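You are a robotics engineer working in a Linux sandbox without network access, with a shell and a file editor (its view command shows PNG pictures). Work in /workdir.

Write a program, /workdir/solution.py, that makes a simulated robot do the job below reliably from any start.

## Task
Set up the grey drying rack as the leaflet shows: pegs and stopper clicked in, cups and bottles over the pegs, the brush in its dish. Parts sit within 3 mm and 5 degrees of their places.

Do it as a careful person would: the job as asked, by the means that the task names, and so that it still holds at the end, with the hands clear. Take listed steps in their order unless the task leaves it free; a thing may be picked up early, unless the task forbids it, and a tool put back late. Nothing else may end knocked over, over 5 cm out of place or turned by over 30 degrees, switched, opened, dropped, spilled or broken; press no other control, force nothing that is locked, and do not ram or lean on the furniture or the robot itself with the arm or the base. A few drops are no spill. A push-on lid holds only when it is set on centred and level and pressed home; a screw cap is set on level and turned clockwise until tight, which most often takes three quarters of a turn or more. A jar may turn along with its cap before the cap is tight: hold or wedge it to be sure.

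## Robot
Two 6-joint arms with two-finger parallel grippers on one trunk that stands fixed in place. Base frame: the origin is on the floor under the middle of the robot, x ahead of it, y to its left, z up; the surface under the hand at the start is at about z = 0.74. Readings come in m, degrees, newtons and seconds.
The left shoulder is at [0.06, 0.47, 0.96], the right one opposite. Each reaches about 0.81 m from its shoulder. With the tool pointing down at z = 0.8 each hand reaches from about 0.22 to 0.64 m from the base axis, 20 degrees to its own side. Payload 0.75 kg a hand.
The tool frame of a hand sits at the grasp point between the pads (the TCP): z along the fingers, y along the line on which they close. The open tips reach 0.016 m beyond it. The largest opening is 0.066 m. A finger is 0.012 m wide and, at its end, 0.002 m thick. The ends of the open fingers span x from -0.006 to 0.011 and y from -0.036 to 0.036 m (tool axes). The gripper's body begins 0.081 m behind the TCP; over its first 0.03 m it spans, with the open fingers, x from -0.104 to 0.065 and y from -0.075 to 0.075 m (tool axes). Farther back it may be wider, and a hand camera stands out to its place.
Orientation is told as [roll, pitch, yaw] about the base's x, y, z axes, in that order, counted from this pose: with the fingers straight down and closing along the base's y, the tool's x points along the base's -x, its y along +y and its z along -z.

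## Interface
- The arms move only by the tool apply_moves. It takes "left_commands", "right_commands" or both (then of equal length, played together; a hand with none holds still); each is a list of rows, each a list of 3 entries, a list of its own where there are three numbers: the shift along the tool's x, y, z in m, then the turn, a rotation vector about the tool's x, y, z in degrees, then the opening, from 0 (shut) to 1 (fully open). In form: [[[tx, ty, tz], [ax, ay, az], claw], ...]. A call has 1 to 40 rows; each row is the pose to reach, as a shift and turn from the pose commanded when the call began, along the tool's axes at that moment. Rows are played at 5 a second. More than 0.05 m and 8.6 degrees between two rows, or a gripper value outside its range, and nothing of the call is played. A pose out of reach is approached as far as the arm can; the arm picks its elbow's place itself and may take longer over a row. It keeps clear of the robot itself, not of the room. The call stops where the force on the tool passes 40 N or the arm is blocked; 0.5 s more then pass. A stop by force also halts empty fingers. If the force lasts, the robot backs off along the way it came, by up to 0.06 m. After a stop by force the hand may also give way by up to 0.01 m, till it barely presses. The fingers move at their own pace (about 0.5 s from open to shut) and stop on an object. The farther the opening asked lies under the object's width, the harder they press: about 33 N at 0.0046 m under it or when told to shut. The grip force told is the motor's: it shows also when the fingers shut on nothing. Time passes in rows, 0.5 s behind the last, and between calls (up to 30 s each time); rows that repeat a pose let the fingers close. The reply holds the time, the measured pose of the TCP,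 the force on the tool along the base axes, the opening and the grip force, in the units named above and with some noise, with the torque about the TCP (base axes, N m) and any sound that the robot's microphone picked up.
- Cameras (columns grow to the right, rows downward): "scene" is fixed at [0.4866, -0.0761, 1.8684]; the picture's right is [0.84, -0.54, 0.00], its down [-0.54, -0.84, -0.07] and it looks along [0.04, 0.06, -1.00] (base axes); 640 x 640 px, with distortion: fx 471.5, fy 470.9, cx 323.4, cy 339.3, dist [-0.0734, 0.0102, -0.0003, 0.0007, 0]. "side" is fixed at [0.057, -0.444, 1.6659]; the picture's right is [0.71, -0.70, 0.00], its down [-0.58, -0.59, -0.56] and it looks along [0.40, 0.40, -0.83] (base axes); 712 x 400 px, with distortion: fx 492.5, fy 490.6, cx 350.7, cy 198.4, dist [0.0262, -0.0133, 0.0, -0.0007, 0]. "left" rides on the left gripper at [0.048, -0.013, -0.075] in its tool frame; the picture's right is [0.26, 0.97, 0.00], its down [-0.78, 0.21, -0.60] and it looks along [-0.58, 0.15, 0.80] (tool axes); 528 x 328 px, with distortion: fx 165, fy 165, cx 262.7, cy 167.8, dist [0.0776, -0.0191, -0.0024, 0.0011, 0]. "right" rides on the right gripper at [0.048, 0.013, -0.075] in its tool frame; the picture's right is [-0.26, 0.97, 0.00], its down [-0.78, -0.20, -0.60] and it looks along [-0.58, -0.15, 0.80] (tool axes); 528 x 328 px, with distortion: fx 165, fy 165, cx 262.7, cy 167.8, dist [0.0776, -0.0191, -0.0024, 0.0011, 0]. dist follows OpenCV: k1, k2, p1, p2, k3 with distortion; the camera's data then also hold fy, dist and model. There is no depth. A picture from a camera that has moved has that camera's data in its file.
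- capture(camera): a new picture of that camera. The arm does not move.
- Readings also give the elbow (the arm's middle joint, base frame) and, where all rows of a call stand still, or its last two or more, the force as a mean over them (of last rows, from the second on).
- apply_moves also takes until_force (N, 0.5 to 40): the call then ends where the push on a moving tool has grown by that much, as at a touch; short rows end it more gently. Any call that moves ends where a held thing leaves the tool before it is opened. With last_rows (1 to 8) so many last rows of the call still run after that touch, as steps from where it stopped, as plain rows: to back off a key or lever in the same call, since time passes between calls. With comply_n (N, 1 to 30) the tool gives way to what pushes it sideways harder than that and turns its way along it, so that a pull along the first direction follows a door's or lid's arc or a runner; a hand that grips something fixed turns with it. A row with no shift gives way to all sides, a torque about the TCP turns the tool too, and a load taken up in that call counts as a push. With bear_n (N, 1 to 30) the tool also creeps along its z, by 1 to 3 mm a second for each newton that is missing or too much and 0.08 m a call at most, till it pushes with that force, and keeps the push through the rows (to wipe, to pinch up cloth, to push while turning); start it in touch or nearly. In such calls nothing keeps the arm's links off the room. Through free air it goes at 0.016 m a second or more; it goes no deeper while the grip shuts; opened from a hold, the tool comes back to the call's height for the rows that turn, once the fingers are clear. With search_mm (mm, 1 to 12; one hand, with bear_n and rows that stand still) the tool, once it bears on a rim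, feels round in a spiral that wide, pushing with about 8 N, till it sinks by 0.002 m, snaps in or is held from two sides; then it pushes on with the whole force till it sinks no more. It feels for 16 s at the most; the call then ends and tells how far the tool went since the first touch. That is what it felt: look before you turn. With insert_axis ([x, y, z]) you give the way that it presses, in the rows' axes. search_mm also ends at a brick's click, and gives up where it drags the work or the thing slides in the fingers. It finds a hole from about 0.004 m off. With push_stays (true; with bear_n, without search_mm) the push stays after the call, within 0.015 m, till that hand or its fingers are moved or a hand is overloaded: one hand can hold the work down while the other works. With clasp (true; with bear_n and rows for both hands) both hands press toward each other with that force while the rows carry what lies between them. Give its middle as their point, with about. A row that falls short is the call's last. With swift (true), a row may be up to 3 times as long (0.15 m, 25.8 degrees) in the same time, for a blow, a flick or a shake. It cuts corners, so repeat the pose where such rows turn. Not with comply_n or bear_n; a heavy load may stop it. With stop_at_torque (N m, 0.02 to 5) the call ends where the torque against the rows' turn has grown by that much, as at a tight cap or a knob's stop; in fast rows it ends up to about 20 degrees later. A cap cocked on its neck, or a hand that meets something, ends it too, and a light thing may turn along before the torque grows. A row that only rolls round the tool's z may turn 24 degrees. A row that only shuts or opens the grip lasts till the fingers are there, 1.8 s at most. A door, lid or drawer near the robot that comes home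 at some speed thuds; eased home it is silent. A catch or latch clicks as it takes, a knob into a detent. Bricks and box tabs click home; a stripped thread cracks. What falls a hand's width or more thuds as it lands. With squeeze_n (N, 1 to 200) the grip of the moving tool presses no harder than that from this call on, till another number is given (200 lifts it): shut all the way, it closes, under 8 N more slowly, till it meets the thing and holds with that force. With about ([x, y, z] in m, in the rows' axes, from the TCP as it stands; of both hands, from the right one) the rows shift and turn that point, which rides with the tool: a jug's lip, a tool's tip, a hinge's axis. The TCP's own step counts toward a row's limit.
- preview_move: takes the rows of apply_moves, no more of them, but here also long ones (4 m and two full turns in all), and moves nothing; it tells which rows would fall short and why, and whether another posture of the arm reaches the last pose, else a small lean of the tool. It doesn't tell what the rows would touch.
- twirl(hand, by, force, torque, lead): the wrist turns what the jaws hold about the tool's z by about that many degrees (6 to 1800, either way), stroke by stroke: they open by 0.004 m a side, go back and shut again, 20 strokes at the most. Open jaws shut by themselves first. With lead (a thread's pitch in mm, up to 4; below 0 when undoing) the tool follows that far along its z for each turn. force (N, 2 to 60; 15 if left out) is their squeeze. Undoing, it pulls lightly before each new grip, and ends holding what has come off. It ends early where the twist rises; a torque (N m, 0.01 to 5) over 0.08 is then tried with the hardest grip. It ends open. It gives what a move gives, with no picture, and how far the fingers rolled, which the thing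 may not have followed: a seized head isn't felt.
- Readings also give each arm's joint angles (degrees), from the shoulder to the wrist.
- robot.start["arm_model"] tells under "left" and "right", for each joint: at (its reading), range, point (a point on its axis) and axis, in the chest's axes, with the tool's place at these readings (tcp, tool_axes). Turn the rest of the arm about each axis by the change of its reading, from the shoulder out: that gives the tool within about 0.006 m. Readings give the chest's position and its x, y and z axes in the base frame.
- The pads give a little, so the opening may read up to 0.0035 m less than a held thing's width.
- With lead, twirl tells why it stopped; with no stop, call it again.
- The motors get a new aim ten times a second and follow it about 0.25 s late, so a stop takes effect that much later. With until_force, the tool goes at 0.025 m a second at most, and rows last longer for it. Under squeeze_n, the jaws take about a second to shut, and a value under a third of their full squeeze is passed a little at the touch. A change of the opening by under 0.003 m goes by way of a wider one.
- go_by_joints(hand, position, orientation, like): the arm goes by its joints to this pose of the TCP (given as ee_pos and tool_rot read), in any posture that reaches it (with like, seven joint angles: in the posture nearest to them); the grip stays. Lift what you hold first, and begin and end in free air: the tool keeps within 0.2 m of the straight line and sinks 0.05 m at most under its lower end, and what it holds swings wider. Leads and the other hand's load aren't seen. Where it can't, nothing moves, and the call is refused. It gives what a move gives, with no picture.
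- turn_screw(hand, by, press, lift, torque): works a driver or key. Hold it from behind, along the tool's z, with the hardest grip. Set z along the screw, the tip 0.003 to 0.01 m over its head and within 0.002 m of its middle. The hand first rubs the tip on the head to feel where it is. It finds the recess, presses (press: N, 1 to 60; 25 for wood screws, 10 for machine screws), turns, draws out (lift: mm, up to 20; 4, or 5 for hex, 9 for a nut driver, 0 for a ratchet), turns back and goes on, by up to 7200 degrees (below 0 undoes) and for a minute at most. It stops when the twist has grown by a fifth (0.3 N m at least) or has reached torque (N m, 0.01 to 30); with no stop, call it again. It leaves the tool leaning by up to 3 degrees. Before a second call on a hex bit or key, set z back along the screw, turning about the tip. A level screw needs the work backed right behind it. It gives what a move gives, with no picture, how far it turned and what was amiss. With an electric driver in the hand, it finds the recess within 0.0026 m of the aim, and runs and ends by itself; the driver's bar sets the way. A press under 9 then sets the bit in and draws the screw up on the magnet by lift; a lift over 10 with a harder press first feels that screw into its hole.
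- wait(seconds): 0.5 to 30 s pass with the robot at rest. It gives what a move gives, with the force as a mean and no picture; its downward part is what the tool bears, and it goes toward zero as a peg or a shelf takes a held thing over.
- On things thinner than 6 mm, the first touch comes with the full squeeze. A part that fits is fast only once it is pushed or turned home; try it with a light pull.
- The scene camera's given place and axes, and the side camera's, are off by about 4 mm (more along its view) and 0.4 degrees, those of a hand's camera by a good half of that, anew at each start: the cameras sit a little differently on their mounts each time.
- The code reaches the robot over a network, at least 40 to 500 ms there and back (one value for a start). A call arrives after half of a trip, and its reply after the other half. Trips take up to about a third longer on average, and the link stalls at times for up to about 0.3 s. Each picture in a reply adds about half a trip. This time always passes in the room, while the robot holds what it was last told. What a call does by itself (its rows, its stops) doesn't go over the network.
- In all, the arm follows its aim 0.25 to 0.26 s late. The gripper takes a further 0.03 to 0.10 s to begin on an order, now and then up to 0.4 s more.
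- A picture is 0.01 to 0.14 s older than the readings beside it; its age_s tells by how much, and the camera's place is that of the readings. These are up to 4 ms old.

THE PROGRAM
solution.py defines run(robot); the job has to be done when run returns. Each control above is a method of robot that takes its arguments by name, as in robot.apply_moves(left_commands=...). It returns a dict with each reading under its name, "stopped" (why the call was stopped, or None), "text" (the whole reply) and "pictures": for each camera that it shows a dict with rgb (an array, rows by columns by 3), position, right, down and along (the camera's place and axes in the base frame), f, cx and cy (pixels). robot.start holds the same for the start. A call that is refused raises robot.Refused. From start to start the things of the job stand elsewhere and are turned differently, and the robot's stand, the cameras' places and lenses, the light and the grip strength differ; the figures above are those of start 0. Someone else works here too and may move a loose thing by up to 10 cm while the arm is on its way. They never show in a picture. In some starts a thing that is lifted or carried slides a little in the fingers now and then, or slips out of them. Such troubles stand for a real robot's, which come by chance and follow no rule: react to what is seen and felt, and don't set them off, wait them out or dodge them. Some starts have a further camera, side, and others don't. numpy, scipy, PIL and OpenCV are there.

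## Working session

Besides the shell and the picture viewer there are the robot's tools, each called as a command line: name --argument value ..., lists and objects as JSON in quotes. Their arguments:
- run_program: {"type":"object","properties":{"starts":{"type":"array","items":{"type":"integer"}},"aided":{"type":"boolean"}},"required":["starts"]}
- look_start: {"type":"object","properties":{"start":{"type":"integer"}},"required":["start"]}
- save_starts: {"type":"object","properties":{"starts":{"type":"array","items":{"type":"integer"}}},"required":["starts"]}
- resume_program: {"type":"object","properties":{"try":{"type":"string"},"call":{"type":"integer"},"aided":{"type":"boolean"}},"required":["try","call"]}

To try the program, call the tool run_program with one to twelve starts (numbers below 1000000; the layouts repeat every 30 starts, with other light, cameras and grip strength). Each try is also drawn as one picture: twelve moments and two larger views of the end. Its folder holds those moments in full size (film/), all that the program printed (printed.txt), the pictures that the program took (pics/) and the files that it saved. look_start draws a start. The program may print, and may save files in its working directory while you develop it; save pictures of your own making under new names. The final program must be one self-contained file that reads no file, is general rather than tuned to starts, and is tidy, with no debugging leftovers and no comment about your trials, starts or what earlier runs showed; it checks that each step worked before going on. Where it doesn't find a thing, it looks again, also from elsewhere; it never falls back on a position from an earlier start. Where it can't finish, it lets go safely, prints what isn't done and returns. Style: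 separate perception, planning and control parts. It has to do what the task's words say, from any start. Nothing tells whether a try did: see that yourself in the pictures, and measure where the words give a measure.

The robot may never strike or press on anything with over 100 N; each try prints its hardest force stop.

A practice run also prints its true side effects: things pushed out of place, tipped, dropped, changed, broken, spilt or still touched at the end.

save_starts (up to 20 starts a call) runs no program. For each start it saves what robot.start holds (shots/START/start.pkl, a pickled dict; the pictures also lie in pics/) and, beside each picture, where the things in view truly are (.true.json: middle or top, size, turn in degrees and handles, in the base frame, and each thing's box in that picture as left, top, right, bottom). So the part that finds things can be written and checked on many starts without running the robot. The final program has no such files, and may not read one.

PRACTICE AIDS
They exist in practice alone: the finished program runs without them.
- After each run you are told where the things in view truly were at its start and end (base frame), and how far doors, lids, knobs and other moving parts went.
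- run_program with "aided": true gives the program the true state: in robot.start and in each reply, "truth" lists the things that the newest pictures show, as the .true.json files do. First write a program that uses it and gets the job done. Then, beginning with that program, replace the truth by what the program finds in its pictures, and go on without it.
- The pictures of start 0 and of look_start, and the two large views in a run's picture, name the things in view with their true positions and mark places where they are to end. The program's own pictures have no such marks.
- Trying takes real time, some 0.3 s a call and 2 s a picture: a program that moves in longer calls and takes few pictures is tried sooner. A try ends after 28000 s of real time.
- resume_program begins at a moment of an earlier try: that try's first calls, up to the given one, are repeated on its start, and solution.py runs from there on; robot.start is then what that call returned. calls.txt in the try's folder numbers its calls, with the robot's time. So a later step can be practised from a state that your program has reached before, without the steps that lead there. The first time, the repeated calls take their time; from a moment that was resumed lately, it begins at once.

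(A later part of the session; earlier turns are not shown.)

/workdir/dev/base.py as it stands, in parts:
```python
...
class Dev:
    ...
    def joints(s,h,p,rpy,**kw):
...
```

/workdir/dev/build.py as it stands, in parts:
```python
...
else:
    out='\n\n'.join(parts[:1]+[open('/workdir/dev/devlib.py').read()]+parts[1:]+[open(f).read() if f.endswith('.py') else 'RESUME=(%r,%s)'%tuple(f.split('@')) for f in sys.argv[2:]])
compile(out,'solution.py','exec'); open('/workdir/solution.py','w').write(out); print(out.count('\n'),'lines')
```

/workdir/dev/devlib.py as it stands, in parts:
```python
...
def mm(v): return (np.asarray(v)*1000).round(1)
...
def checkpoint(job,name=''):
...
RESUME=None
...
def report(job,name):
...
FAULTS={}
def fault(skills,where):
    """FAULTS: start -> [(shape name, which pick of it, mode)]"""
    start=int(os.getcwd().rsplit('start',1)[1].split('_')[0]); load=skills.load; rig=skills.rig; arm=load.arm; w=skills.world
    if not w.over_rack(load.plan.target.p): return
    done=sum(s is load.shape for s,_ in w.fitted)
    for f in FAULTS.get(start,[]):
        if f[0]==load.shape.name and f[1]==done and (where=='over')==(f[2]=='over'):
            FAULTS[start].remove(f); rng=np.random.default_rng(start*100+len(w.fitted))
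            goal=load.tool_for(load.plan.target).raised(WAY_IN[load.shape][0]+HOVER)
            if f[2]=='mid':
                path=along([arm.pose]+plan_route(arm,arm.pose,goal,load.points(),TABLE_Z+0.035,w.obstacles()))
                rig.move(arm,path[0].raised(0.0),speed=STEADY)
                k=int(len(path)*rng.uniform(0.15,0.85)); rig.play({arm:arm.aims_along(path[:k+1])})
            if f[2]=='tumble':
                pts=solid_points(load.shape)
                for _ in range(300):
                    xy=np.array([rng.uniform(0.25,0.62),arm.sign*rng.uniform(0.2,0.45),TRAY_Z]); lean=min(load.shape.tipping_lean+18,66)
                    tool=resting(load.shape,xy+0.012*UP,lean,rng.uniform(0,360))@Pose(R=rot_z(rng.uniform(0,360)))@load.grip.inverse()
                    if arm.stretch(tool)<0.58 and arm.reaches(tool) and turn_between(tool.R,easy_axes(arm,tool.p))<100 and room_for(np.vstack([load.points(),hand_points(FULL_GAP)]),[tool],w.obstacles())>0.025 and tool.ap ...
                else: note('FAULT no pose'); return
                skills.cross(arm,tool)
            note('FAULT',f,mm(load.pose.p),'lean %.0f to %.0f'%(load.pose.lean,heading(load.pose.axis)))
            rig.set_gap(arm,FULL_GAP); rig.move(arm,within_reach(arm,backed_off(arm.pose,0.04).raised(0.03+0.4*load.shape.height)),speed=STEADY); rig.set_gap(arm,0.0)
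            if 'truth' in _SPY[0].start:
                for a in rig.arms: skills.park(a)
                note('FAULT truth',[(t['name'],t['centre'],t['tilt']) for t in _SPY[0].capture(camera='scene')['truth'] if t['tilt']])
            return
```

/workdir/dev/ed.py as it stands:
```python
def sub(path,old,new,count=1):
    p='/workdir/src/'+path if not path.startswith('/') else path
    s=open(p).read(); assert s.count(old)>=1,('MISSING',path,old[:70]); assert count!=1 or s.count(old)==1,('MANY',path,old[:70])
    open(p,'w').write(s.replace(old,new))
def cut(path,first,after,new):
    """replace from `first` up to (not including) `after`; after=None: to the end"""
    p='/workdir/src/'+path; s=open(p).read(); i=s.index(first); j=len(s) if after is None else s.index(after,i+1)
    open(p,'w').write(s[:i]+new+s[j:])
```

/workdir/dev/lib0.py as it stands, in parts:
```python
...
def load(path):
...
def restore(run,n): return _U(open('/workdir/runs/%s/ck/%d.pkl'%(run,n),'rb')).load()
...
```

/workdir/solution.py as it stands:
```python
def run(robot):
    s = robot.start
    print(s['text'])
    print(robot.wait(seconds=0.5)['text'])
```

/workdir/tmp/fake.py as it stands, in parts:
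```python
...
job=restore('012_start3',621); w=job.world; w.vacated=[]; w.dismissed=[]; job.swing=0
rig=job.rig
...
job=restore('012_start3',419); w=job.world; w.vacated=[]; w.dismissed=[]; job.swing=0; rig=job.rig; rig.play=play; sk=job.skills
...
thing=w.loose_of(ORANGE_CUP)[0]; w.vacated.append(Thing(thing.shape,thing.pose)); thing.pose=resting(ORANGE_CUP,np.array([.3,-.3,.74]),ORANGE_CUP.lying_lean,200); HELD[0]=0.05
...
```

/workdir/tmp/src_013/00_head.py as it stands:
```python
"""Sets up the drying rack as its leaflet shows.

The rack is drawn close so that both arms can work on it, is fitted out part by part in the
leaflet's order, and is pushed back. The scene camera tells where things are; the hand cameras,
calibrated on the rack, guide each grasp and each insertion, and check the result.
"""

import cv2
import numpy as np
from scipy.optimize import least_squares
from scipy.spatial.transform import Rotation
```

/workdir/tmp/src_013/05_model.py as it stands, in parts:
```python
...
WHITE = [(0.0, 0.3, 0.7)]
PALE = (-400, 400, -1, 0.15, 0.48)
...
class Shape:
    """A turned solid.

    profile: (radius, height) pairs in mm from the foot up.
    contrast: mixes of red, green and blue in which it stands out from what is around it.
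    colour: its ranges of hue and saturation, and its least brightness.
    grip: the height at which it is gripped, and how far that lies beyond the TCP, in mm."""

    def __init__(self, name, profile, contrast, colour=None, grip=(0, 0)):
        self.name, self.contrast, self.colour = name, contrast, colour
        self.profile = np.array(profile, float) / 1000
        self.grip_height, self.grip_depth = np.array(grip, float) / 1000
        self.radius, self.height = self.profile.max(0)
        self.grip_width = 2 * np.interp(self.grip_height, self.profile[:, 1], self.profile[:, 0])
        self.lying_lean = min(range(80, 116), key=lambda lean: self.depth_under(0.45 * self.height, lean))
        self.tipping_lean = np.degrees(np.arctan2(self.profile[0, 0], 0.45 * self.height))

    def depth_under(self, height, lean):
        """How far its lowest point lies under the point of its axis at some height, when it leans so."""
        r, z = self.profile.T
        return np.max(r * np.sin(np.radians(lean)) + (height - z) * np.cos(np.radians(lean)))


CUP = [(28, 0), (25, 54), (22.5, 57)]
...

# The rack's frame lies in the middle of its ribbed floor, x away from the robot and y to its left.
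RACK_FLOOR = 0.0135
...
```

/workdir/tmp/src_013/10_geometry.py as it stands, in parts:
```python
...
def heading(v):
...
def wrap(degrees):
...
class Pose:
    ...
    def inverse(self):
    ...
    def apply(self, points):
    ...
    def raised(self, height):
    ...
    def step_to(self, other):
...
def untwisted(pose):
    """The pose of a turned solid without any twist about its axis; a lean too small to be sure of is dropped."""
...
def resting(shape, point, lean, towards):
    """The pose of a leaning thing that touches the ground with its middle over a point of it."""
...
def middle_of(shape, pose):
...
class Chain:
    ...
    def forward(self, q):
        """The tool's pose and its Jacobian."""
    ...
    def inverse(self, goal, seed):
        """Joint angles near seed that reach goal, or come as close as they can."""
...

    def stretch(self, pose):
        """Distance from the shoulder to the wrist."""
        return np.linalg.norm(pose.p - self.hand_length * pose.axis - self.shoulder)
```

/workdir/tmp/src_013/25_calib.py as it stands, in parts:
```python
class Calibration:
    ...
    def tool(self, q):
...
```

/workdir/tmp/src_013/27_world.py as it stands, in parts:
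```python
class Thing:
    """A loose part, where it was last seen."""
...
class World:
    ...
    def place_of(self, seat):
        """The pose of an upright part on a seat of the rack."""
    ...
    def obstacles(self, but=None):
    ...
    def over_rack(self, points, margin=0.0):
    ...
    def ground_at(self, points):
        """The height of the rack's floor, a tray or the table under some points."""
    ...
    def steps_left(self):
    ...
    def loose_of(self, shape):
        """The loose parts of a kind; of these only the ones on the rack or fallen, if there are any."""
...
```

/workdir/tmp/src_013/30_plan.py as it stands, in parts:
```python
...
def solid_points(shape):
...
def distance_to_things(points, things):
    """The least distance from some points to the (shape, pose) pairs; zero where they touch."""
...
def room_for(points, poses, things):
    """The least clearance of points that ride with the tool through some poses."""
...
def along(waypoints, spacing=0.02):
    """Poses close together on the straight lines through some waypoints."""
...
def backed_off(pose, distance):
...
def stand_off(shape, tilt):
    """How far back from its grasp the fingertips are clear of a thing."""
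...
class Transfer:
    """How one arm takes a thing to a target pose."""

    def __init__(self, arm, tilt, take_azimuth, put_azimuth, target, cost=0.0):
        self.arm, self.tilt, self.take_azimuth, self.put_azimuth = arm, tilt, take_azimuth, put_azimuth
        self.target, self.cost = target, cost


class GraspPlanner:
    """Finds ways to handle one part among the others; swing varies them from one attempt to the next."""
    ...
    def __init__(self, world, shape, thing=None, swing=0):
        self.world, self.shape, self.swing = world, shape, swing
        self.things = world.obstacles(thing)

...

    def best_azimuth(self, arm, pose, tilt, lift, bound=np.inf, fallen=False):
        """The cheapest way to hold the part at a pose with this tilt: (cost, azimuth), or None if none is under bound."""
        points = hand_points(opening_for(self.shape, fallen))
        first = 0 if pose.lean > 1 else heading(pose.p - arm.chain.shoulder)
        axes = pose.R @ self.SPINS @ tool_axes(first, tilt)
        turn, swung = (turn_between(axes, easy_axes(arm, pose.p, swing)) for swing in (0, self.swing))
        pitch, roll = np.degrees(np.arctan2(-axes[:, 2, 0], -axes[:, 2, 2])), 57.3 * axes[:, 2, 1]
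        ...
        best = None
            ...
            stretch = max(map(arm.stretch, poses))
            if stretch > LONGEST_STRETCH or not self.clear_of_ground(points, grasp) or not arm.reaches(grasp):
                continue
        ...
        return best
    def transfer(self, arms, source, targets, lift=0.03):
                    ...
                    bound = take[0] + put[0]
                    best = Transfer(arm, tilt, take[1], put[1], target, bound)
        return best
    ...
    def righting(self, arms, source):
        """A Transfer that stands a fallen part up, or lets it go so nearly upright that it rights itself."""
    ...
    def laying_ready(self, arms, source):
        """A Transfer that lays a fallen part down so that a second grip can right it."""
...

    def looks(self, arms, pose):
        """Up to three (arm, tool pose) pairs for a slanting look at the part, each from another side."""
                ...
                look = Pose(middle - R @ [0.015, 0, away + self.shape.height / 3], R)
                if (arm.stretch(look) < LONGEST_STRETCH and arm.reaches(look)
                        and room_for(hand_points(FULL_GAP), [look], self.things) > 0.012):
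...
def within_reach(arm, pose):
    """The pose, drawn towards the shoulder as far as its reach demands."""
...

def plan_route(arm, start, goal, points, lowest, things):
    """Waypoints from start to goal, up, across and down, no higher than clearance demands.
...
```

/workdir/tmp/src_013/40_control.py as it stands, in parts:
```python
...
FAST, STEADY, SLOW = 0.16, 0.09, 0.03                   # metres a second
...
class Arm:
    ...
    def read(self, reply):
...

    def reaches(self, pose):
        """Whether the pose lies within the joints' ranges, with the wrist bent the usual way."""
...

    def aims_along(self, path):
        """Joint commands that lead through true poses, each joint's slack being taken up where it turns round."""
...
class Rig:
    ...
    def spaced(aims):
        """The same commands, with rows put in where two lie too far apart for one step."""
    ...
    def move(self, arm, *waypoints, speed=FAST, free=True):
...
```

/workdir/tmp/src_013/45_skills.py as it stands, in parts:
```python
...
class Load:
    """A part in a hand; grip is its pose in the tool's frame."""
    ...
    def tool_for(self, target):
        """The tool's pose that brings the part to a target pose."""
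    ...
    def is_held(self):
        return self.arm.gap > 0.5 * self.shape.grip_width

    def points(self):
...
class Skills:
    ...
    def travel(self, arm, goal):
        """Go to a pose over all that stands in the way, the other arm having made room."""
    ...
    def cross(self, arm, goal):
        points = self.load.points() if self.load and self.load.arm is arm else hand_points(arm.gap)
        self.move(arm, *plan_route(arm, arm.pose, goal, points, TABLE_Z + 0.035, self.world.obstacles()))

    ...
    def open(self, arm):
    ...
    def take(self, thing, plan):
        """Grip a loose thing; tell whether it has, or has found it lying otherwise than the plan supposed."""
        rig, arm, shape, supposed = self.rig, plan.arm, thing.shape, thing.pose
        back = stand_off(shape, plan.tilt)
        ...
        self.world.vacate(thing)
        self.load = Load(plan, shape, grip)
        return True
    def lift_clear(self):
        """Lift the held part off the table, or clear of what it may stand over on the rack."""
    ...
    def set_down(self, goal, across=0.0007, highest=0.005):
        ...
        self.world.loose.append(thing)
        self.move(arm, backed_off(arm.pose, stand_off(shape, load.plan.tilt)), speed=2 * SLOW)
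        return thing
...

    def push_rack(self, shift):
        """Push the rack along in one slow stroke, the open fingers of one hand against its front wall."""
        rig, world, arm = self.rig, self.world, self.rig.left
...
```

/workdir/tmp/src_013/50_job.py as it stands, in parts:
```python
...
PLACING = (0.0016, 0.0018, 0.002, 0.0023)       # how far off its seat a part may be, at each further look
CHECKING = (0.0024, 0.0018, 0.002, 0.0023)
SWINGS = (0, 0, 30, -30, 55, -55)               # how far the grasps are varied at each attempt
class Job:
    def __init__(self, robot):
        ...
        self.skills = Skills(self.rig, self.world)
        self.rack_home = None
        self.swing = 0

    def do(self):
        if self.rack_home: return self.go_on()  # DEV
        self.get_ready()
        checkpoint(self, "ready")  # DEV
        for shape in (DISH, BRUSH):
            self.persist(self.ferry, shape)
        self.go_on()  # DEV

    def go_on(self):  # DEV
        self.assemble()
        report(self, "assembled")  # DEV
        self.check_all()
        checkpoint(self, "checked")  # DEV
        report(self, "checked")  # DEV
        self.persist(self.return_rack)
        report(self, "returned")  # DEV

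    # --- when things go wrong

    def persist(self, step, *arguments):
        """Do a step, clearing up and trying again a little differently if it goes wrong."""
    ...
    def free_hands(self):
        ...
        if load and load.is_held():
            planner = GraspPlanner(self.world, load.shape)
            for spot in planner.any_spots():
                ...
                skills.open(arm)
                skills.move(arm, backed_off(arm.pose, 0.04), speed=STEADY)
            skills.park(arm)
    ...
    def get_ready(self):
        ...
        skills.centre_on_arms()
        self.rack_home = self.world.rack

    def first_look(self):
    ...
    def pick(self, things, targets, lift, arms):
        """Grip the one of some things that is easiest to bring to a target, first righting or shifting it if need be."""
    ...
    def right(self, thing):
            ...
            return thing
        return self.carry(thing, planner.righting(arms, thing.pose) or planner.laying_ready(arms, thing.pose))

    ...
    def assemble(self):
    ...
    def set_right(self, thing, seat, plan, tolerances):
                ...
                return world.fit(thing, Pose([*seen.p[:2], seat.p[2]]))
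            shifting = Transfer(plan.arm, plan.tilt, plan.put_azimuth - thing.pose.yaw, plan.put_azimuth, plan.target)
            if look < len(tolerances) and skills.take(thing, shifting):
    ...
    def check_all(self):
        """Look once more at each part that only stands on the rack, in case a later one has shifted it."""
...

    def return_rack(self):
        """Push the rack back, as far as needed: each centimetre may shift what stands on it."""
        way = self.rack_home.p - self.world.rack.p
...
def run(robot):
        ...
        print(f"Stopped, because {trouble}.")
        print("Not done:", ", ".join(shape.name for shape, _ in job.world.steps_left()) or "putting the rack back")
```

```bash
cd /workdir; cat > tmp/e1.py <<'E'
exec(open('/workdir/dev/ed.py').read())
sub('00_head.py','''The rack is drawn close so that both arms can work on it, is fitted out part by part in the
leaflet's order, and is pushed back. The scene camera tells where things are; the hand cameras,
calibrated on the rack, guide each grasp and each insertion, and check the result.''',
'''The rack is drawn close so that both arms can work on it, and is fitted out part by part in the
leaflet's order. The scene camera tells where things are; the hand cameras, calibrated on the rack,
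guide each grasp and each insertion, and check the result.''')

# model
sub('05_model.py','''    grip: the height at which it is gripped, and how far that lies beyond the TCP, in mm."""

    def __init__(self, name, profile, contrast, colour=None, grip=(0, 0)):
        self.name, self.contrast, self.colour = name, contrast, colour
''','''    grip: the height at which it is gripped, and how far that lies beyond the TCP, in mm.
    other_grips: further heights at which it can be gripped when it has fallen, in mm."""

    def __init__(self, name, profile, contrast, colour=None, grip=(0, 0), other_grips=()):
        self.name, self.contrast, self.colour = name, contrast, colour
        self.variants = [self] + [Shape(name, profile, contrast, colour, (height, 2)) for height in other_grips]
''')
cut('05_model.py','CUP = [','# The rack\'s frame','''CUP = [(27.7, 0), (24.7, 53.8), (22.2, 56.8)]
BOTTLE = [(23.9, 0), (23.9, 19.5), (28.4, 27), (28.2, 138), (25.2, 141)]
SHORT_PEG = Shape("short peg", [(21, 0), (21, 1), (17, 8), (9.3, 9), (8.2, 40), (5.3, 44)],
                  WHITE, PALE, (29, 3), [19, 36])
TALL_PEG = Shape("tall peg", [(16.5, 0), (16.5, 1), (12.8, 8), (8.7, 9), (7.4, 90), (5.2, 94.3)],
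                 [(-0.4, 1, -0.6)], (72, 110, 0.42, 1.1, 0.15), (55, 0), [78, 28])
STOPPER = Shape("stopper", [(8.7, 0), (8.7, 7.9), (13, 8), (13, 18.5), (10.3, 21.5)],
                [(1, -0.7, -0.3)], (-8, 11, 0.58, 1.1, 0.22), (16, 10))
DISH = Shape("dish", [(26, 0), (28.8, 2.6), (28.8, 24.5)], WHITE, PALE, (19, 7), [11])
BRUSH = Shape("brush", [(22, 0), (20.5, 22), (21.6, 23), (21.6, 32.3), (19, 33.7), (10.4, 37.6), (10.6, 44),
                        (15.8, 50), (15.7, 61.6), (11.2, 66)],
              [(-0.6, 1.8, -1.2), (0.7, 0.1, -0.9), (0.3, 0.5, -0.3)], (30.5, 43, 0.39, 0.78, 0.22), (56, 6), [27])
ORANGE_CUP, YELLOW_CUP, BLUE_CUP = (Shape(name, CUP, contrast, colour, (44, 2), [29, 14]) for name, contrast, colour in (
    ("orange cup", [(1, -0.3, -0.7), (0.7, 0, 0)], (12, 33, 0.55, 1.1, 0.2)),
    ("yellow cup", [(0.3, 0.7, -1), (0.3, 0.4, 0)], (39.5, 64, 0.45, 1.1, 0.2)),
    ("blue cup", [(-1, 0, 1), (0, 0, 0.7)], (200, 230, 0.34, 1.1, 0.12))))
PINK_BOTTLE, PURPLE_BOTTLE = (Shape(name, BOTTLE, contrast, colour, (108, 0), [80, 50]) for name, contrast, colour in (
    ("pink bottle", [(1, -1, 0), (0.5, 0, 0)], (322, 358, 0.22, 0.64, 0.25)),
    ("purple bottle", [(0, -1, 1), (0, 0, 0.5)], (250, 290, 0.3, 1.1, 0.15))))

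''')

# kinematics
sub('10_geometry.py','''    def stretch(self, pose):
        """Distance from the shoulder to the wrist."""''','''    def posture(self, pose):
        """The joint angles for a pose, with the wrist bent the usual way."""
        seed = self.rest.copy()
        seed[0] += self.axes[0, 2] * np.radians(wrap(heading(pose.p - self.shoulder) - heading(self.tool.p - self.shoulder)))
        q = self.inverse(pose, seed)
        if np.sin(q[4]) < 0:
            q[3:] = q[3] + np.pi, -q[4], q[5] + np.pi
        return np.radians(wrap(np.degrees(q)))

    def follows(self, path, q):
        """Whether from a posture it can follow some poses, within its joints' ranges and with the wrist well bent."""
        for pose in path:
            q = self.inverse(pose, q)
            if (np.any((q < self.limits[:, 0] + 0.08) | (q > self.limits[:, 1] - 0.08)) or abs(q[3]) > np.pi / 2
                    or q[4] < 0.15 or np.abs(self.forward(q)[0].step_to(pose)).max() > 1e-4):
                return False
        return True

    def reaches(self, pose):
        return self.follows([pose], self.posture(pose))

    def stretch(self, pose):
        """Distance from the shoulder to the wrist."""''')
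cut('40_control.py','    def reaches(self, pose):','    def aims_along','')

# planning
sub('30_plan.py','''    """How one arm takes a thing to a target pose."""

    def __init__(self, arm, tilt, take_azimuth, put_azimuth, target, cost=0.0):
        self.arm, self.tilt, self.take_azimuth, self.put_azimuth = arm, tilt, take_azimuth, put_azimuth
        self.target, self.cost = target, cost
''','''    """How one arm takes a thing to a target pose; shape is the variant that tells where it is gripped."""

    def __init__(self, arm, shape, tilt, take_azimuth, put_azimuth, target, cost=0.0):
        self.arm, self.shape, self.tilt, self.target, self.cost = arm, shape, tilt, target, cost
        self.take_azimuth, self.put_azimuth = take_azimuth, put_azimuth
''')
cut('30_plan.py','''        self.world, self.shape, self.swing = world, shape, swing''','''    def best_azimuth''','''        self.world, self.shape, self.thing, self.swing = world, shape, thing, swing
        self.things = world.obstacles(thing)

    def clear_of_ground(self, points, tool, pose):
        """Whether the hand keeps above the ground, which lies lower than supposed if the part at pose does."""
        placed, middle = tool.apply(points), middle_of(self.shape, pose)
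        sunk = self.world.ground_at(middle) - middle[2] + self.shape.depth_under(self.shape.height / 2, pose.lean)
        return np.all(placed[:, 2] - self.world.ground_at(placed) + np.clip(sunk, 0, 0.006) > 0.0025 - 0.1 * points[:, 2])

''')
sub('30_plan.py','not self.clear_of_ground(points, grasp) or not arm.reaches(grasp):','not self.clear_of_ground(points, grasp, pose) or not arm.chain.reaches(grasp):')
sub('30_plan.py','arm.reaches(look)','arm.chain.reaches(look)')
sub('30_plan.py','best = Transfer(arm, tilt, take[1], put[1], target, bound)','best = Transfer(arm, self.shape, tilt, take[1], put[1], target, bound)')
sub('30_plan.py','''    def looks(self, arms, pose):''','''    def rescue(self, arms, source):
        """A Transfer that rights a fallen part or lays it ready, by the first of its grips that allows one."""
        for shape in self.shape.variants:
            planner = GraspPlanner(self.world, shape, self.thing, self.swing)
            able = [arm for arm in arms if any(planner.best_azimuth(arm, source, tilt, 0.05, fallen=True) for tilt in self.TILTS)]
            plan = able and (planner.righting(able, source) or planner.laying_ready(able, source))
            if plan:
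                return plan
        return None

    def looks(self, arms, pose):''')
cut('30_plan.py','def plan_route(',None,'''def leg(chain, q, goal):
    """Waypoints from a posture to a goal: straight on or, where the wrist could not follow that, by the joints."""
    if chain.follows(along([chain.forward(q)[0], goal], 0.04), q):
        return [goal]
    end = chain.posture(goal)
    count = 1 + int(np.abs(end - q).max() / 0.2)
    return [chain.forward(q + (end - q) * k / count)[0] for k in range(1, count)] + [goal]


def plan_route(arm, goal, points, lowest, things):
    """Waypoints to a goal, up, across and down, no higher than clearance demands.

    points ride with the tool; none of them may cross below the height lowest."""
    chain, start = arm.chain, arm.pose
    floor = lowest - min((points @ pose.axes_up).min() for pose in (start, goal))
    ends = min(room_for(points, [start, goal], things), 0.02)
    best, best_room = None, -1.0
    for height in floor + np.arange(0, 0.21, 0.015):
        over = [within_reach(arm, pose.raised(max(height - pose.p[2], 0))) for pose in (start, goal)]
        across = over[:1] + leg(chain, chain.posture(over[0]), over[1])
        crossing = along(across)
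        away = [pose for pose in crossing if min(np.linalg.norm(pose.p - end.p) for end in over) > 0.04]
        room = min(room_for(points, over + crossing, things) + 0.02 - ends, room_for(points, away, things) if away else 1,
                   min(pose.apply(points)[:, 2].min() for pose in crossing) - lowest + 0.025)
        if room > best_room + 0.001:
            best, best_room = across, room
        if room > 0.018:
            break
    return leg(chain, chain.inverse(start, arm.q), best[0]) + best[1:] + [goal]
'''.replace('pose.axes_up','pose.R[2]'))

# skills
sub('45_skills.py','plan_route(arm, arm.pose, goal,','plan_route(arm, goal,')
sub('45_skills.py','return self.arm.gap > 0.5 * self.shape.grip_width','return self.arm.gap > 0.5 * self.plan.shape.grip_width')
sub('45_skills.py','rig, arm, shape, supposed = self.rig, plan.arm, thing.shape, thing.pose','rig, arm, shape, supposed = self.rig, plan.arm, plan.shape, thing.pose')
sub('45_skills.py','self.load = Load(plan, shape, grip)','self.load = Load(plan, thing.shape, grip)')
sub('45_skills.py','stand_off(shape, load.plan.tilt)), speed=2 * SLOW)','stand_off(load.plan.shape, load.plan.tilt)), speed=2 * SLOW)')
cut('45_skills.py','\n    def push_rack',None,'')

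# job
sub('50_job.py','CHECKING = (0.0024,','CHECKING = (0.0021,')
sub('50_job.py','        self.rack_home = None\n','')
sub('50_job.py','        self.rack_home = self.world.rack\n','')
cut('50_job.py','    def do(self):','    # --- when things go wrong','''    def do(self):
        if RESUME: return self.go_on()  # DEV
        self.get_ready()
        checkpoint(self, "ready")  # DEV
        for shape in (DISH, BRUSH):
            self.persist(self.ferry, shape)
        self.go_on()  # DEV
    def go_on(self):  # DEV
        self.assemble()
        report(self, "assembled")  # DEV
        self.check_all()
        self.persist(self.free_hands)
        report(self, "checked")  # DEV

''')
sub('50_job.py','planner = GraspPlanner(self.world, load.shape)','planner = GraspPlanner(self.world, load.plan.shape)')
sub('50_job.py','skills.move(arm, backed_off(arm.pose, 0.04), speed=STEADY)','self.rig.move(arm, backed_off(arm.pose, 0.04), speed=STEADY)')
sub('50_job.py','planner.righting(arms, thing.pose) or planner.laying_ready(arms, thing.pose))','planner.rescue(arms, thing.pose))')
sub('50_job.py','shifting = Transfer(plan.arm, plan.tilt,','shifting = Transfer(plan.arm, shape, plan.tilt,')
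cut('50_job.py','\n    def return_rack','\n\ndef run','')
sub('50_job.py','''", ".join(shape.name for shape, _ in job.world.steps_left()) or "putting the rack back")''','''", ".join(shape.name for shape, _ in job.world.steps_left()) or "taking the hands away")''')
sub('/workdir/dev/devlib.py','plan_route(arm,arm.pose,goal,','plan_route(arm,goal,')
sub('/workdir/dev/devlib.py','arm.reaches(tool)','arm.chain.reaches(tool)')
E
python tmp/e1.py && python dev/build.py final && python dev/names.py; cat tmp/fake.py; cat tmp/pl2.py
```

```text
2142 lines
long lines []
# crude kinematic smoke test: no pictures, only catches coding errors in motion code
exec(open('/workdir/dev/lib0.py').read())
def force(a): return ''
def fault(*a): pass
job=restore('012_start3',621); w=job.world; w.vacated=[]; w.dismissed=[]; job.swing=0
rig=job.rig
def play(aims):
    for arm,own in aims.items():
        arm.rows_to(own); arm.aim=own[-1]; arm.q=own[-1]-arm.sag
        arm.gap=max(arm.opening*FULL_GAP,HELD[0])
HELD=[0]
rig.play=play
sk=job.skills
sk.sight_rack=lambda *a:None; rig.hand_view=lambda a:None; sk.locate_rack=lambda:None
job.return_rack(); print(mm(w.rack.p),mm(job.rack_home.p))
job=restore('012_start3',419); w=job.world; w.vacated=[]; w.dismissed=[]; job.swing=0; rig=job.rig; rig.play=play; sk=job.skills
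sk.recognise=lambda *a,**k:True; sk.follow=lambda *a:0; sk.sight_load=lambda:None
thing=w.loose_of(ORANGE_CUP)[0]; w.vacated.append(Thing(thing.shape,thing.pose)); thing.pose=resting(ORANGE_CUP,np.array([.3,-.3,.74]),ORANGE_CUP.lying_lean,200); HELD[0]=0.05
print(job.pick([thing],[w.place_of(w.steps_left()[0][1])],0.06,rig.arms).tilt)
job.free_hands()
exec(open('/workdir/dev/lib0.py').read())
import time,sys,os
rng=np.random.default_rng(int(sys.argv[1]))
base=restore('012_start3',44); home=list(base.world.loose)
for n,shape in ((200-1,SHORT_PEG),(298,TALL_PEG),(323,STOPPER),(419,ORANGE_CUP),(506,BRUSH),(544,PURPLE_BOTTLE)):
    for k in range(6):
        job=restore('012_start3',n); w=job.world; w.dismissed=[]; job.swing=0
        thing=w.loose_of(shape)[0]; w.vacated=[t for t in home if all(np.linalg.norm(t.pose.p-o.pose.p)>0.02 for o in w.loose)]+[Thing(shape,thing.pose)]
        src=thing.pose.p; dst=w.place_of(w.steps_left()[0][1]).p
        for _ in range(200):
            xy=src+(dst-src)*rng.uniform(0,1)+rng.normal(0,0.04,3); xy[2]=w.ground_at(xy)
            pose=resting(shape,xy,shape.lying_lean,rng.uniform(0,360))
            if distance_to_things(pose.apply(solid_points(shape)),w.obstacles(thing))>0.002: break
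        thing.pose=pose; t=time.time(); pl=job.planner(thing)
        p=pl.righting(job.rig.arms,pose); how='right'
        if not p: p=pl.laying_ready(job.rig.arms,pose); how='lay'
        print(shape.name,mm(xy),'to %.0f'%heading(pose.axis),'gap %.0f'%(1000*distance_to_things(pose.apply(solid_points(shape)),w.obstacles(thing))),'looks',len(pl.looks(job.rig.arms,pose)),(how,p.arm.side,p.tilt,int(p.take_azimuth),int(p.put_azimuth),mm(p.target.p),round(p.target.lean),round(p.cost,1)) if p else 'NONE','%.1fs'%(time.time()-t),flush=True)
```

```bash
cd /workdir; cat > tmp/pl2.py <<'E'
exec(open('/workdir/dev/lib0.py').read())
import time,sys,os
def force(a): return ''
def fault(*a): pass
note=lambda *a:None
rng=np.random.default_rng(int(sys.argv[1]))
RUN='013_start16'; import re
cks={int(m.group(2)):int(m.group(1)) for m in reversed(list(re.finditer(r'CHECKPOINT (\d+) step (\d+)',open('/workdir/runs/%s/log.txt'%RUN).read())))}
def faked(job):
    rig,sk=job.rig,job.skills; job.stat=dict(rows=0,q4=9,q3=0,lim=9,held=0)
    def play(aims):
        for arm,own in rig.spaced(aims).items():
            a=np.array(own); s=job.stat; s['rows']+=len(a); s['q4']=min(s['q4'],a[:,4].min()); s['q3']=max(s['q3'],np.abs(a[:,3]).max()); s['lim']=min(s['lim'],(a-arm.chain.limits[:,0]).min(),(arm.chain.limits[:,1]-a).min())
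            arm.aim=own[-1]; arm.q=own[-1]-arm.sag; arm.gap=max(arm.opening*FULL_GAP,s['held'])
    rig.play=play; sk.recognise=lambda *a,**k:True; sk.follow=lambda *a:0; sk.sight_load=lambda:None
    take=sk.take
    def tk(thing,plan):
        job.stat['held']=plan.shape.grip_width; print('   ',plan.arm.side,'h%.0f'%(plan.shape.grip_height*1000),plan.tilt,int(plan.take_azimuth),int(plan.put_azimuth),mm(plan.target.p),'lean',round(plan.target.lean),'cost',round(plan.cost,1)); return take(thing,plan)
    sk.take=tk
for n,shape in ((3,SHORT_PEG),(7,TALL_PEG),(8,STOPPER),(9,DISH),(12,ORANGE_CUP),(16,BRUSH),(18,PURPLE_BOTTLE)):
    for k in range(int(sys.argv[2])):
        job=restore(RUN,cks[n]); w=job.world; faked(job)
        thing=w.loose_of(shape)[0]; w.vacated.append(Thing(shape,thing.pose))
        src=thing.pose.p; seat=w.steps_left()[0][1]; dst=w.place_of(seat).p
        for _ in range(200):
            xy=src+(dst-src)*rng.uniform(0,1)+rng.normal(0,0.04,3); xy[2]=w.ground_at(xy)
            pose=resting(shape,xy,180 if shape is DISH else shape.lying_lean,rng.uniform(0,360)).raised(-0.003)
            if distance_to_things(pose.apply(solid_points(shape)),w.obstacles(thing))>0.002: break
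        thing.pose=untwisted(pose); t=time.time()
        print(shape.name,mm(xy),'to %.0f'%heading(pose.axis),'gap %.0f'%(1000*distance_to_things(pose.apply(solid_points(shape)),w.obstacles(thing))),'rack' if w.over_rack(xy) else '')
        try:
            job.pick([thing],[w.place_of(seat)],WAY_IN[shape][0]+HOVER,job.rig.arms); job.skills.lift_clear(); job.skills.travel(job.skills.load.arm,job.skills.load.tool_for(w.place_of(seat)).raised(0.05)); r='ok'
        except Trouble as e: r='FAIL %s'%e
        s=job.stat; print('    ->',r,'rows',s['rows'],'min q4 %.0f max q3 %.0f lim %.0f'%tuple(np.degrees([s['q4'],s['q3'],s['lim']])),'%.0fs'%(time.time()-t),flush=True)
E
(timeout 560 python tmp/pl2.py 1 4 > tmp/o1.txt 2>&1 &  timeout 560 python tmp/pl2.py 2 4 > tmp/o2.txt 2>&1; wait); cat tmp/o1.txt; grep -B1 -E "FAIL" tmp/o2.txt; grep -E "\->" tmp/o2.txt | cut -c1-70
```

```text
short peg [439.6 236.9 744. ] to 112 gap 45 
    left h29 -95 -180 -180 [503.1 437.  764.3] lean 108 cost 9.4
    left h29 80 0 0 [587.6 422.1 752.5] lean 23 cost 10.3
    left h29 20 -5 -60 [302.2  35.8 753.3] lean 0 cost 0.0
    -> ok rows 375 min q4 24 max q3 86 lim 14 3s
short peg [404.2 281.  744. ] to 10 gap 1000 
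    left h29 80 0 0 [587.6 422.1 752.5] lean 23 cost 9.3
    left h29 20 -5 -60 [302.2  35.8 753.3] lean 0 cost 0.0
    -> ok rows 210 min q4 20 max q3 86 lim 25 1s
short peg [420.8 234.4 744. ] to 94 gap 1000 
    left h29 80 0 0 [587.6 422.1 752.5] lean 23 cost 13.4
    left h29 20 -5 -60 [302.2  35.8 753.3] lean 0 cost 0.0
    -> ok rows 254 min q4 23 max q3 85 lim 27 1s
short peg [344.6 183.6 740. ] to -14 gap 47 
    -> FAIL there is no way to move the short peg rows 20 min q4 20 max q3 34 lim 42 0s
tall peg [512.  167.5 740. ] to -11 gap 31 
    left h55 100 0 0 [469.7 427.6 759.6] lean 96 cost 0.8
    left h55 70 0 0 [661.8 351.7 747. ] lean 11 cost 6.2
    left h55 20 -11 -40 [462.9 123.6 753.3] lean 0 cost 0.0
    -> ok rows 340 min q4 28 max q3 75 lim 7 2s
tall peg [646.2 186.  740. ] to -139 gap 1000 
    -> FAIL there is no way to move the tall peg rows 25 min q4 51 max q3 18 lim 16 0s
tall peg [486.8 175.5 740. ] to -58 gap 36 
    -> FAIL there is no way to move the tall peg rows 20 min q4 32 max q3 25 lim 36 0s
tall peg [566.6 233.3 744. ] to -65 gap 1000 
    left h55 115 0 0 [469.7 427.6 759.6] lean 96 cost 0.9
    left h55 70 0 0 [661.8 351.7 747. ] lean 11 cost 6.2
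    left h55 20 -11 -40 [462.9 123.6 753.3] lean 0 cost 0.0
    -> ok rows 331 min q4 26 max q3 75 lim 7 2s
stopper [432.4  -8.2 753.5] to 69 gap 19 rack
    right h16 105 0 0 [ 305.1 -399.6  753. ] lean 90 cost 1.3
    right h16 55 0 -15 [ 306.6 -388.2  743.1] lean 21 cost 7.4
    right h16 10 18 51 [ 338.2 -122.4  755.1] lean 0 cost 0.2
    -> ok rows 321 min q4 10 max q3 61 lim 17 5s
stopper [531.3 340.3 744. ] to 170 gap 1000 
    left h16 -75 -180 -180 [515.1 276.3 755.9] lean 90 cost 8.9
    left h16 70 0 -15 [664.5 344.1 747.2] lean 21 cost 5.0
    left h16 25 -11 -64 [ 338.2 -122.4  755.1] lean 0 cost 0.3
    -> ok rows 367 min q4 23 max q3 89 lim 11 3s
stopper [526.9 225.3 744. ] to -59 gap 1000 
    left h16 75 0 0 [664.5 344.1 747.2] lean 21 cost 6.5
    left h16 25 -11 -64 [ 338.2 -122.4  755.1] lean 0 cost 0.3
    -> ok rows 212 min q4 30 max q3 77 lim 4 1s
stopper [504.  220.2 744. ] to -13 gap 1000 
    left h16 75 0 0 [665.6 349.4 747.2] lean 21 cost 4.9
    left h16 25 -11 -64 [ 338.2 -122.4  755.1] lean 0 cost 0.3
    -> ok rows 210 min q4 30 max q3 71 lim 9 1s
dish [ 385.  -274.1  740. ] to -148 gap 31 
    -> FAIL there is no way to move the dish rows 48 min q4 12 max q3 38 lim 21 0s
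dish [ 351.7 -299.1  740. ] to -41 gap 1000 
    right h19 145 -180 15 [ 310.  -301.8  768.8] lean 90 cost 12.9
    right h19 65 0 0 [ 310.9 -296.4  754.4] lean 34 cost 4.6
    right h19 5 34 41 [ 471.2 -106.7  753.3] lean 0 cost 4.1
    -> ok rows 324 min q4 10 max q3 90 lim 21 5s
dish [ 349.2 -303.9  740. ] to 114 gap 1000 
    right h19 145 -15 15 [ 310.  -301.8  768.8] lean 90 cost 12.0
    right h19 65 0 0 [ 310.9 -296.4  754.4] lean 34 cost 4.6
    right h19 5 34 41 [ 471.2 -106.7  753.3] lean 0 cost 4.1
    -> ok rows 312 min q4 10 max q3 90 lim 21 5s
dish [ 289.  -218.2  740. ] to -99 gap 1000 
    right h19 145 -105 15 [ 310.  -301.8  768.8] lean 90 cost 9.0
    right h19 65 0 0 [ 310.9 -296.4  754.4] lean 34 cost 4.6
    right h19 5 34 41 [ 471.2 -106.7  753.3] lean 0 cost 4.1
    -> ok rows 295 min q4 10 max q3 89 lim 21 4s
orange cup [ 458.8 -223.6  744. ] to 88 gap 46 
    right h44 60 -15 95 [ 310. -290.  740.] lean 0 cost 12.4
    right h44 15 35 52 [389.  -40.3 753.4] lean 0 cost 0.0
    -> ok rows 180 min q4 13 max q3 83 lim 9 1s
orange cup [ 423.  -201.9  744. ] to -109 gap 44 
    right h44 -80 -180 -180 [ 445.  -256.5  771.6] lean 93 cost 9.4
    right h44 80 0 -15 [ 461.1 -261.9  755.1] lean 24 cost 6.7
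    right h44 20 27 52 [389.  -40.3 753.4] lean 0 cost 0.0
    -> ok rows 310 min q4 20 max q3 70 lim 27 4s
orange cup [ 461.7 -265.2  744. ] to 164 gap 36 
    right h44 -80 -180 -180 [ 445.  -256.5  771.6] lean 93 cost 9.7
    right h44 80 0 -15 [ 461.1 -261.9  755.1] lean 24 cost 6.7
    right h44 20 27 52 [389.  -40.3 753.4] lean 0 cost 0.0
    -> ok rows 316 min q4 20 max q3 70 lim 27 4s
orange cup [ 484.2 -194.4  744. ] to 161 gap 25 
    right h44 60 -15 95 [ 310. -290.  740.] lean 0 cost 18.2
    right h44 15 35 52 [389.  -40.3 753.4] lean 0 cost 0.0
    -> ok rows 194 min q4 13 max q3 83 lim 9 1s
brush [ 344.1 -392.9  740. ] to 113 gap 1000 
    right h56 60 0 -33 [ 472.9 -266.1  741.8] lean 0 cost 12.0
    right h56 20 26 41 [ 470.5 -106.4  758.2] lean 0 cost 0.0
    -> ok rows 207 min q4 16 max q3 74 lim 23 1s
brush [ 362.8 -342.   740. ] to -75 gap 1000 
    right h56 60 0 -33 [ 472.9 -266.1  741.8] lean 0 cost 11.9
    right h56 20 26 41 [ 470.5 -106.4  758.2] lean 0 cost 0.0
    -> ok rows 179 min q4 15 max q3 74 lim 29 1s
brush [ 403.8 -209.2  744. ] to -180 gap 1000 
    right h56 -75 -180 -180 [ 311.5 -456.2  762.2] lean 91 cost 8.9
    right h56 60 0 -33 [ 472.9 -266.1  741.8] lean 0 cost 8.1
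    right h56 20 26 41 [ 470.5 -106.4  758.2] lean 0 cost 0.0
    -> ok rows 301 min q4 17 max q3 74 lim 20 3s
brush [ 300.8 -393.3  740. ] to -178 gap 1000 
    right h56 -85 -180 -180 [ 311.5 -456.2  762.2] lean 91 cost 8.7
    right h56 60 0 -33 [ 472.9 -266.1  741.8] lean 0 cost 8.1
    right h56 20 26 41 [ 470.5 -106.4  758.2] lean 0 cost 0.0
    -> ok rows 305 min q4 14 max q3 74 lim 16 3s
purple bottle [ 511.2 -170.5  740. ] to -172 gap 11 
    right h80 -85 165 -180 [ 242.  -279.1  767. ] lean 90 cost 12.8
    right h108 55 0 30 [ 678.4 -295.   744. ] lean 0 cost 6.8
    right h108 30 15 50 [469.   24.3 753.4] lean 0 cost 0.5
    -> ok rows 393 min q4 15 max q3 101 lim 26 3s
purple bottle [ 623.  -168.4  740. ] to -4 gap 1000 
    right h108 125 0 -15 [ 242.  -279.1  767. ] lean 90 cost 3.9
    right h108 55 0 30 [ 678.4 -295.   744. ] lean 0 cost 6.8
    right h108 30 15 50 [469.   24.3 753.4] lean 0 cost 0.5
    -> ok rows 351 min q4 15 max q3 101 lim 9 3s
purple bottle [ 579.9 -201.   744. ] to 103 gap 44 
    right h108 105 0 0 [ 254.2 -331.6  767. ] lean 90 cost 3.8
    right h108 55 0 30 [ 678.4 -295.   744. ] lean 0 cost 5.4
    right h108 30 15 50 [469.   24.3 753.4] lean 0 cost 0.5
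    -> ok rows 366 min q4 14 max q3 102 lim 11 2s
purple bottle [ 729.7 -162.9  740. ] to -70 gap 1000 
    -> FAIL there is no way to move the purple bottle rows 50 min q4 17 max q3 40 lim 13 0s
short peg [347.3 171.2 740. ] to -123 gap 40 
    -> FAIL there is no way to move the short peg rows 19 min q4 21 max q3 34 lim 43 0s
--
tall peg [560.6  74.8 740. ] to 38 gap 40 
    -> FAIL there is no way to move the tall peg rows 19 min q4 48 max q3 19 lim 21 0s
--
orange cup [ 418.7 -132.3  753.5] to -63 gap 3 rack
    -> FAIL there is no way to move the orange cup rows 21 min q4 28 max q3 25 lim 34 2s
    -> ok rows 230 min q4 22 max q3 85 lim 27 1s
    -> FAIL there is no way to move the short peg rows 19 min q4 21 ma
    -> ok rows 363 min q4 22 max q3 86 lim 14 3s
    -> ok rows 244 min q4 26 max q3 85 lim 27 1s
    -> ok rows 399 min q4 29 max q3 77 lim 12 3s
    -> FAIL there is no way to move the tall peg rows 19 min q4 48 max
    -> ok rows 232 min q4 34 max q3 80 lim 11 1s
    -> ok rows 380 min q4 29 max q3 77 lim 12 3s
    -> ok rows 211 min q4 23 max q3 89 lim 11 1s
    -> ok rows 214 min q4 30 max q3 77 lim 5 1s
    -> ok rows 366 min q4 23 max q3 89 lim 11 2s
    -> ok rows 367 min q4 27 max q3 77 lim 11 2s
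    -> ok rows 292 min q4 9 max q3 89 lim 21 4s
    -> ok rows 293 min q4 12 max q3 89 lim 21 5s
    -> ok rows 293 min q4 9 max q3 89 lim 21 4s
    -> ok rows 314 min q4 12 max q3 92 lim 9 5s
    -> ok rows 201 min q4 13 max q3 86 lim 1 1s
    -> ok rows 208 min q4 13 max q3 94 lim 9 1s
    -> ok rows 194 min q4 20 max q3 70 lim 26 1s
    -> FAIL there is no way to move the orange cup rows 21 min q4 28 m
    -> ok rows 303 min q4 11 max q3 74 lim 20 3s
    -> ok rows 177 min q4 15 max q3 74 lim 29 1s
    -> ok rows 227 min q4 15 max q3 83 lim 31 1s
    -> ok rows 214 min q4 24 max q3 84 lim 17 2s
    -> ok rows 410 min q4 15 max q3 101 lim 16 4s
    -> ok rows 376 min q4 15 max q3 101 lim 11 4s
    -> ok rows 265 min q4 14 max q3 101 lim 16 1s
    -> ok rows 420 min q4 15 max q3 101 lim 9 3s
```

```bash
cd /workdir; cat > tmp/e2.py <<'E'
exec(open('/workdir/dev/ed.py').read())
cut('30_plan.py','    def clear_of_ground','    def best_azimuth','''    def clear_of_ground(self, points, tool, pose):
        """Whether the hand keeps above the level that the part at pose rests on, and above a rack beside it."""
        placed, level = tool.apply(points), pose.p[2] - self.shape.depth_under(0, pose.lean)
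        higher = self.world.over_rack(placed) & ~self.world.over_rack(middle_of(self.shape, pose))
        return np.all(placed[:, 2] - np.where(higher, TABLE_Z + RACK_FLOOR, level) > 0.0025 - 0.1 * points[:, 2])

''')
E
python tmp/e2.py; sed -i 's/>0.002: break/>0.002 and (w.over_rack(xy) or not w.over_rack(pose.apply(solid_points(shape))).any()): break/' tmp/pl2.py
(timeout 570 python tmp/pl2.py 1 10 > tmp/o1.txt 2>&1 &  timeout 570 python tmp/pl2.py 2 10 > tmp/o2.txt 2>&1; wait); cat tmp/o1.txt tmp/o2.txt > tmp/o.txt; grep -c "\-> ok" tmp/o.txt; grep -B1 -E "FAIL|Error" tmp/o.txt | grep -v "^--" | cut -c1-90; grep -E "lim (-|[0-3] )|q4 (-|[0-6] )" tmp/o.txt; cat tmp/pl.py
```

```text
135
short peg [344.6 183.6 740. ] to -14 gap 47 
    -> FAIL there is no way to move the short peg rows 20 min q4 20 max q3 34 lim 42 0s
stopper [341.8  46.8 753.5] to 43 gap 7 rack
    -> FAIL there is no way to move the stopper rows 19 min q4 31 max q3 26 lim 44 0s
tall peg [636.7 280.  744. ] to 67 gap 42 
    -> FAIL there is no way to move the tall peg rows 25 min q4 44 max q3 20 lim 28 0s
stopper [435.5 -10.6 753.5] to 152 gap 19 rack
    -> FAIL there is no way to move the stopper rows 49 min q4 36 max q3 20 lim 31 0s
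stopper [438.   95.3 753.5] to 88 gap 7 rack
    -> FAIL there is no way to move the stopper rows 16 min q4 40 max q3 6 lim 34 0s
    -> ok rows 410 min q4 29 max q3 77 lim 3 3s
    -> ok rows 196 min q4 13 max q3 86 lim 1 1s
    -> ok rows 190 min q4 13 max q3 86 lim 3 1s
exec(open('/workdir/dev/lib0.py').read())
import time,sys,os
run=sys.argv[1]
cks=sorted(int(f[:-4]) for f in os.listdir(f'runs/{run}/ck'))
for n in cks[1:-1]:
    job=restore(run,n); w=job.world; w.vacated=[]; w.dismissed=[]; job.swing=0
    if not w.steps_left() or np.linalg.norm(w.rack.p-WORK_PLACE.p)>0.025: continue
    shape,seat=w.steps_left()[0]; t=time.time()
    if not w.loose_of(shape): continue
    print(n,end=' '); job.choose(w.loose_of(shape),[w.place_of(seat)],WAY_IN[shape][0]+HOVER,job.rig.arms); print('     %.1fs'%(time.time()-t))
```

```bash
cd /workdir; python tmp/pl.py 013_start15 2>&1 | grep PLAN | cut -c1-110; grep PLAN runs/013_start15/log.txt | cut -c1-110 | sed -n '8,30p'; cat > tmp/faults2.py <<'E'
FAULTS.update({28:[('short peg',1,'tumble'),('yellow cup',0,'tumble')],
29:[('tall peg',1,'mid'),('stopper',0,'mid'),('blue cup',1,'over')],
30:[('dish',0,'mid'),('brush',0,'tumble')],
31:[('pink bottle',0,'tumble'),('short peg',3,'mid')],
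32:[('short peg',0,'tumble'),('dish',0,'over'),('yellow cup',1,'mid'),('pink bottle',0,'over')],
33:[('dish',0,'tumble'),('orange cup',0,'mid'),('brush',0,'over')],
34:[('tall peg',0,'over'),('stopper',0,'over'),('purple bottle',0,'mid')],
35:[('short peg',5,'mid'),('tall peg',1,'tumble'),('blue cup',0,'tumble'),('pink bottle',0,'mid')]})
E
python dev/build.py dev tmp/faults2.py; rm -rf tmp/src_017; cp -r src tmp/src_017
```

```text
159 PLAN short peg [434.8 330.7 744. ] left 15 -20 -65 cost 0.0
183 PLAN short peg [435.2 409.1 744. ] left 20 -9 -54 cost 0.0
209 PLAN short peg [506.1 252.1 744. ] left 15 -26 -62 cost 0.0
237 PLAN short peg [507.  330.2 744. ] left 15 -17 -48 cost 0.0
262 PLAN short peg [507.1 408.8 744. ] left 20 -8 -57 cost 0.0
284 PLAN tall peg [657.1 329.7 744. ] left 20 2 -48 cost 0.4
322 PLAN tall peg [657.4 407.9 744. ] left 20 -6 -41 cost 0.0
348 PLAN stopper [586.9 330.7 744. ] left 25 -15 -65 cost 0.1
376 PLAN dish [ 311.9 -290.7  740. ] right 5 35 42 cost 4.1
401 PLAN yellow cup [ 416.7 -345.2  744. ] right 30 64 62 cost 1.6
419 PLAN blue cup [ 418.9 -427.9  744. ] right 20 7 58 cost 0.0
436 PLAN orange cup [ 414.8 -262.2  744. ] right 20 30 53 cost 0.0
453 PLAN orange cup [ 501. -260.  744.] right 20 55 69 cost 0.6
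473 PLAN yellow cup [ 502.9 -342.9  744. ] right 15 46 65 cost 0.5
492 PLAN blue cup [ 505.  -425.7  744. ] right 20 6 60 cost 0.0
510 PLAN brush [ 315.4 -388.5  740. ] right 15 18 42 cost 0.0
544 PLAN pink bottle [ 626.3 -400.5  744. ] right 50 37 56 cost 3.6
565 PLAN purple bottle [ 623.3 -280.2  744. ] right 30 19 51 cost 0.5
587 PLAN yellow cup [371.8 120.5 753.7] left 25 -33 -33 cost 0.6
589 PLAN blue cup [377.5  39.5 753.7] right 20 43 43 cost 2.3
592 PLAN orange cup [383.  -41.6 754. ] right 20 38 38 cost 0.2
594 PLAN orange cup [289.7 116.  754.3] left 20 -57 -57 cost 0.0
597 PLAN yellow cup [295.3  33.3 754.1] right 20 65 65 cost 0.0
600 PLAN blue cup [301.6 -46.7 754.2] right 20 60 60 cost 0.0
602 PLAN brush [ 467.3 -105.3  758.5] right 20 42 42 cost 0.0
618 PLAN pink bottle [455.1 122.5 753.2] left 20 -41 -41 cost 0.0
621 PLAN purple bottle [463.   22.1 753.7] right 30 51 51 cost 0.5
 184  348.8 PLAN short peg [435.  409.1 744. ] left 20 -9 -54 cost 0.0
 210  392.5 PLAN short peg [506.1 252.1 744. ] left 15 -26 -62 cost 0.0
 238  435.4 PLAN short peg [506.9 330.2 744. ] left 15 -17 -48 cost 0.0
 263  475.2 PLAN short peg [507.2 408.7 744. ] left 20 -8 -57 cost 0.0
 285  510.7 PLAN tall peg [657.  329.7 744. ] left 20 2 -48 cost 0.4
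 323  576.4 PLAN tall peg [657.5 407.8 744. ] left 20 -6 -41 cost 0.0
 349  622.9 PLAN stopper [587.6 332.1 744. ] left 25 -15 -65 cost 0.1
 377  667.7 PLAN dish [ 311.9 -290.7  740. ] right 5 35 42 cost 4.1
 402  707.1 PLAN yellow cup [ 416.1 -344.5  744. ] right 30 64 62 cost 1.6
 420  738.2 PLAN blue cup [ 418.9 -428.1  744. ] right 20 7 58 cost 0.0
 437  770.3 PLAN orange cup [ 414.7 -262.1  744. ] right 20 30 53 cost 0.0
 454  798.1 PLAN orange cup [ 501. -260.  744.] right 25 55 69 cost 0.6
 474  830.6 PLAN yellow cup [ 503.  -343.1  744. ] right 15 46 65 cost 0.6
 493  864.6 PLAN blue cup [ 504.9 -425.9  744. ] right 20 6 60 cost 0.0
 511  897.3 PLAN brush [ 315.6 -388.6  740. ] right 15 18 42 cost 0.0
 545  945.6 PLAN pink bottle [ 626.4 -400.5  744. ] right 50 37 56 cost 3.6
 566  992.2 PLAN purple bottle [ 623.3 -280.2  744. ] right 30 19 51 cost 0.5
2302 lines
```

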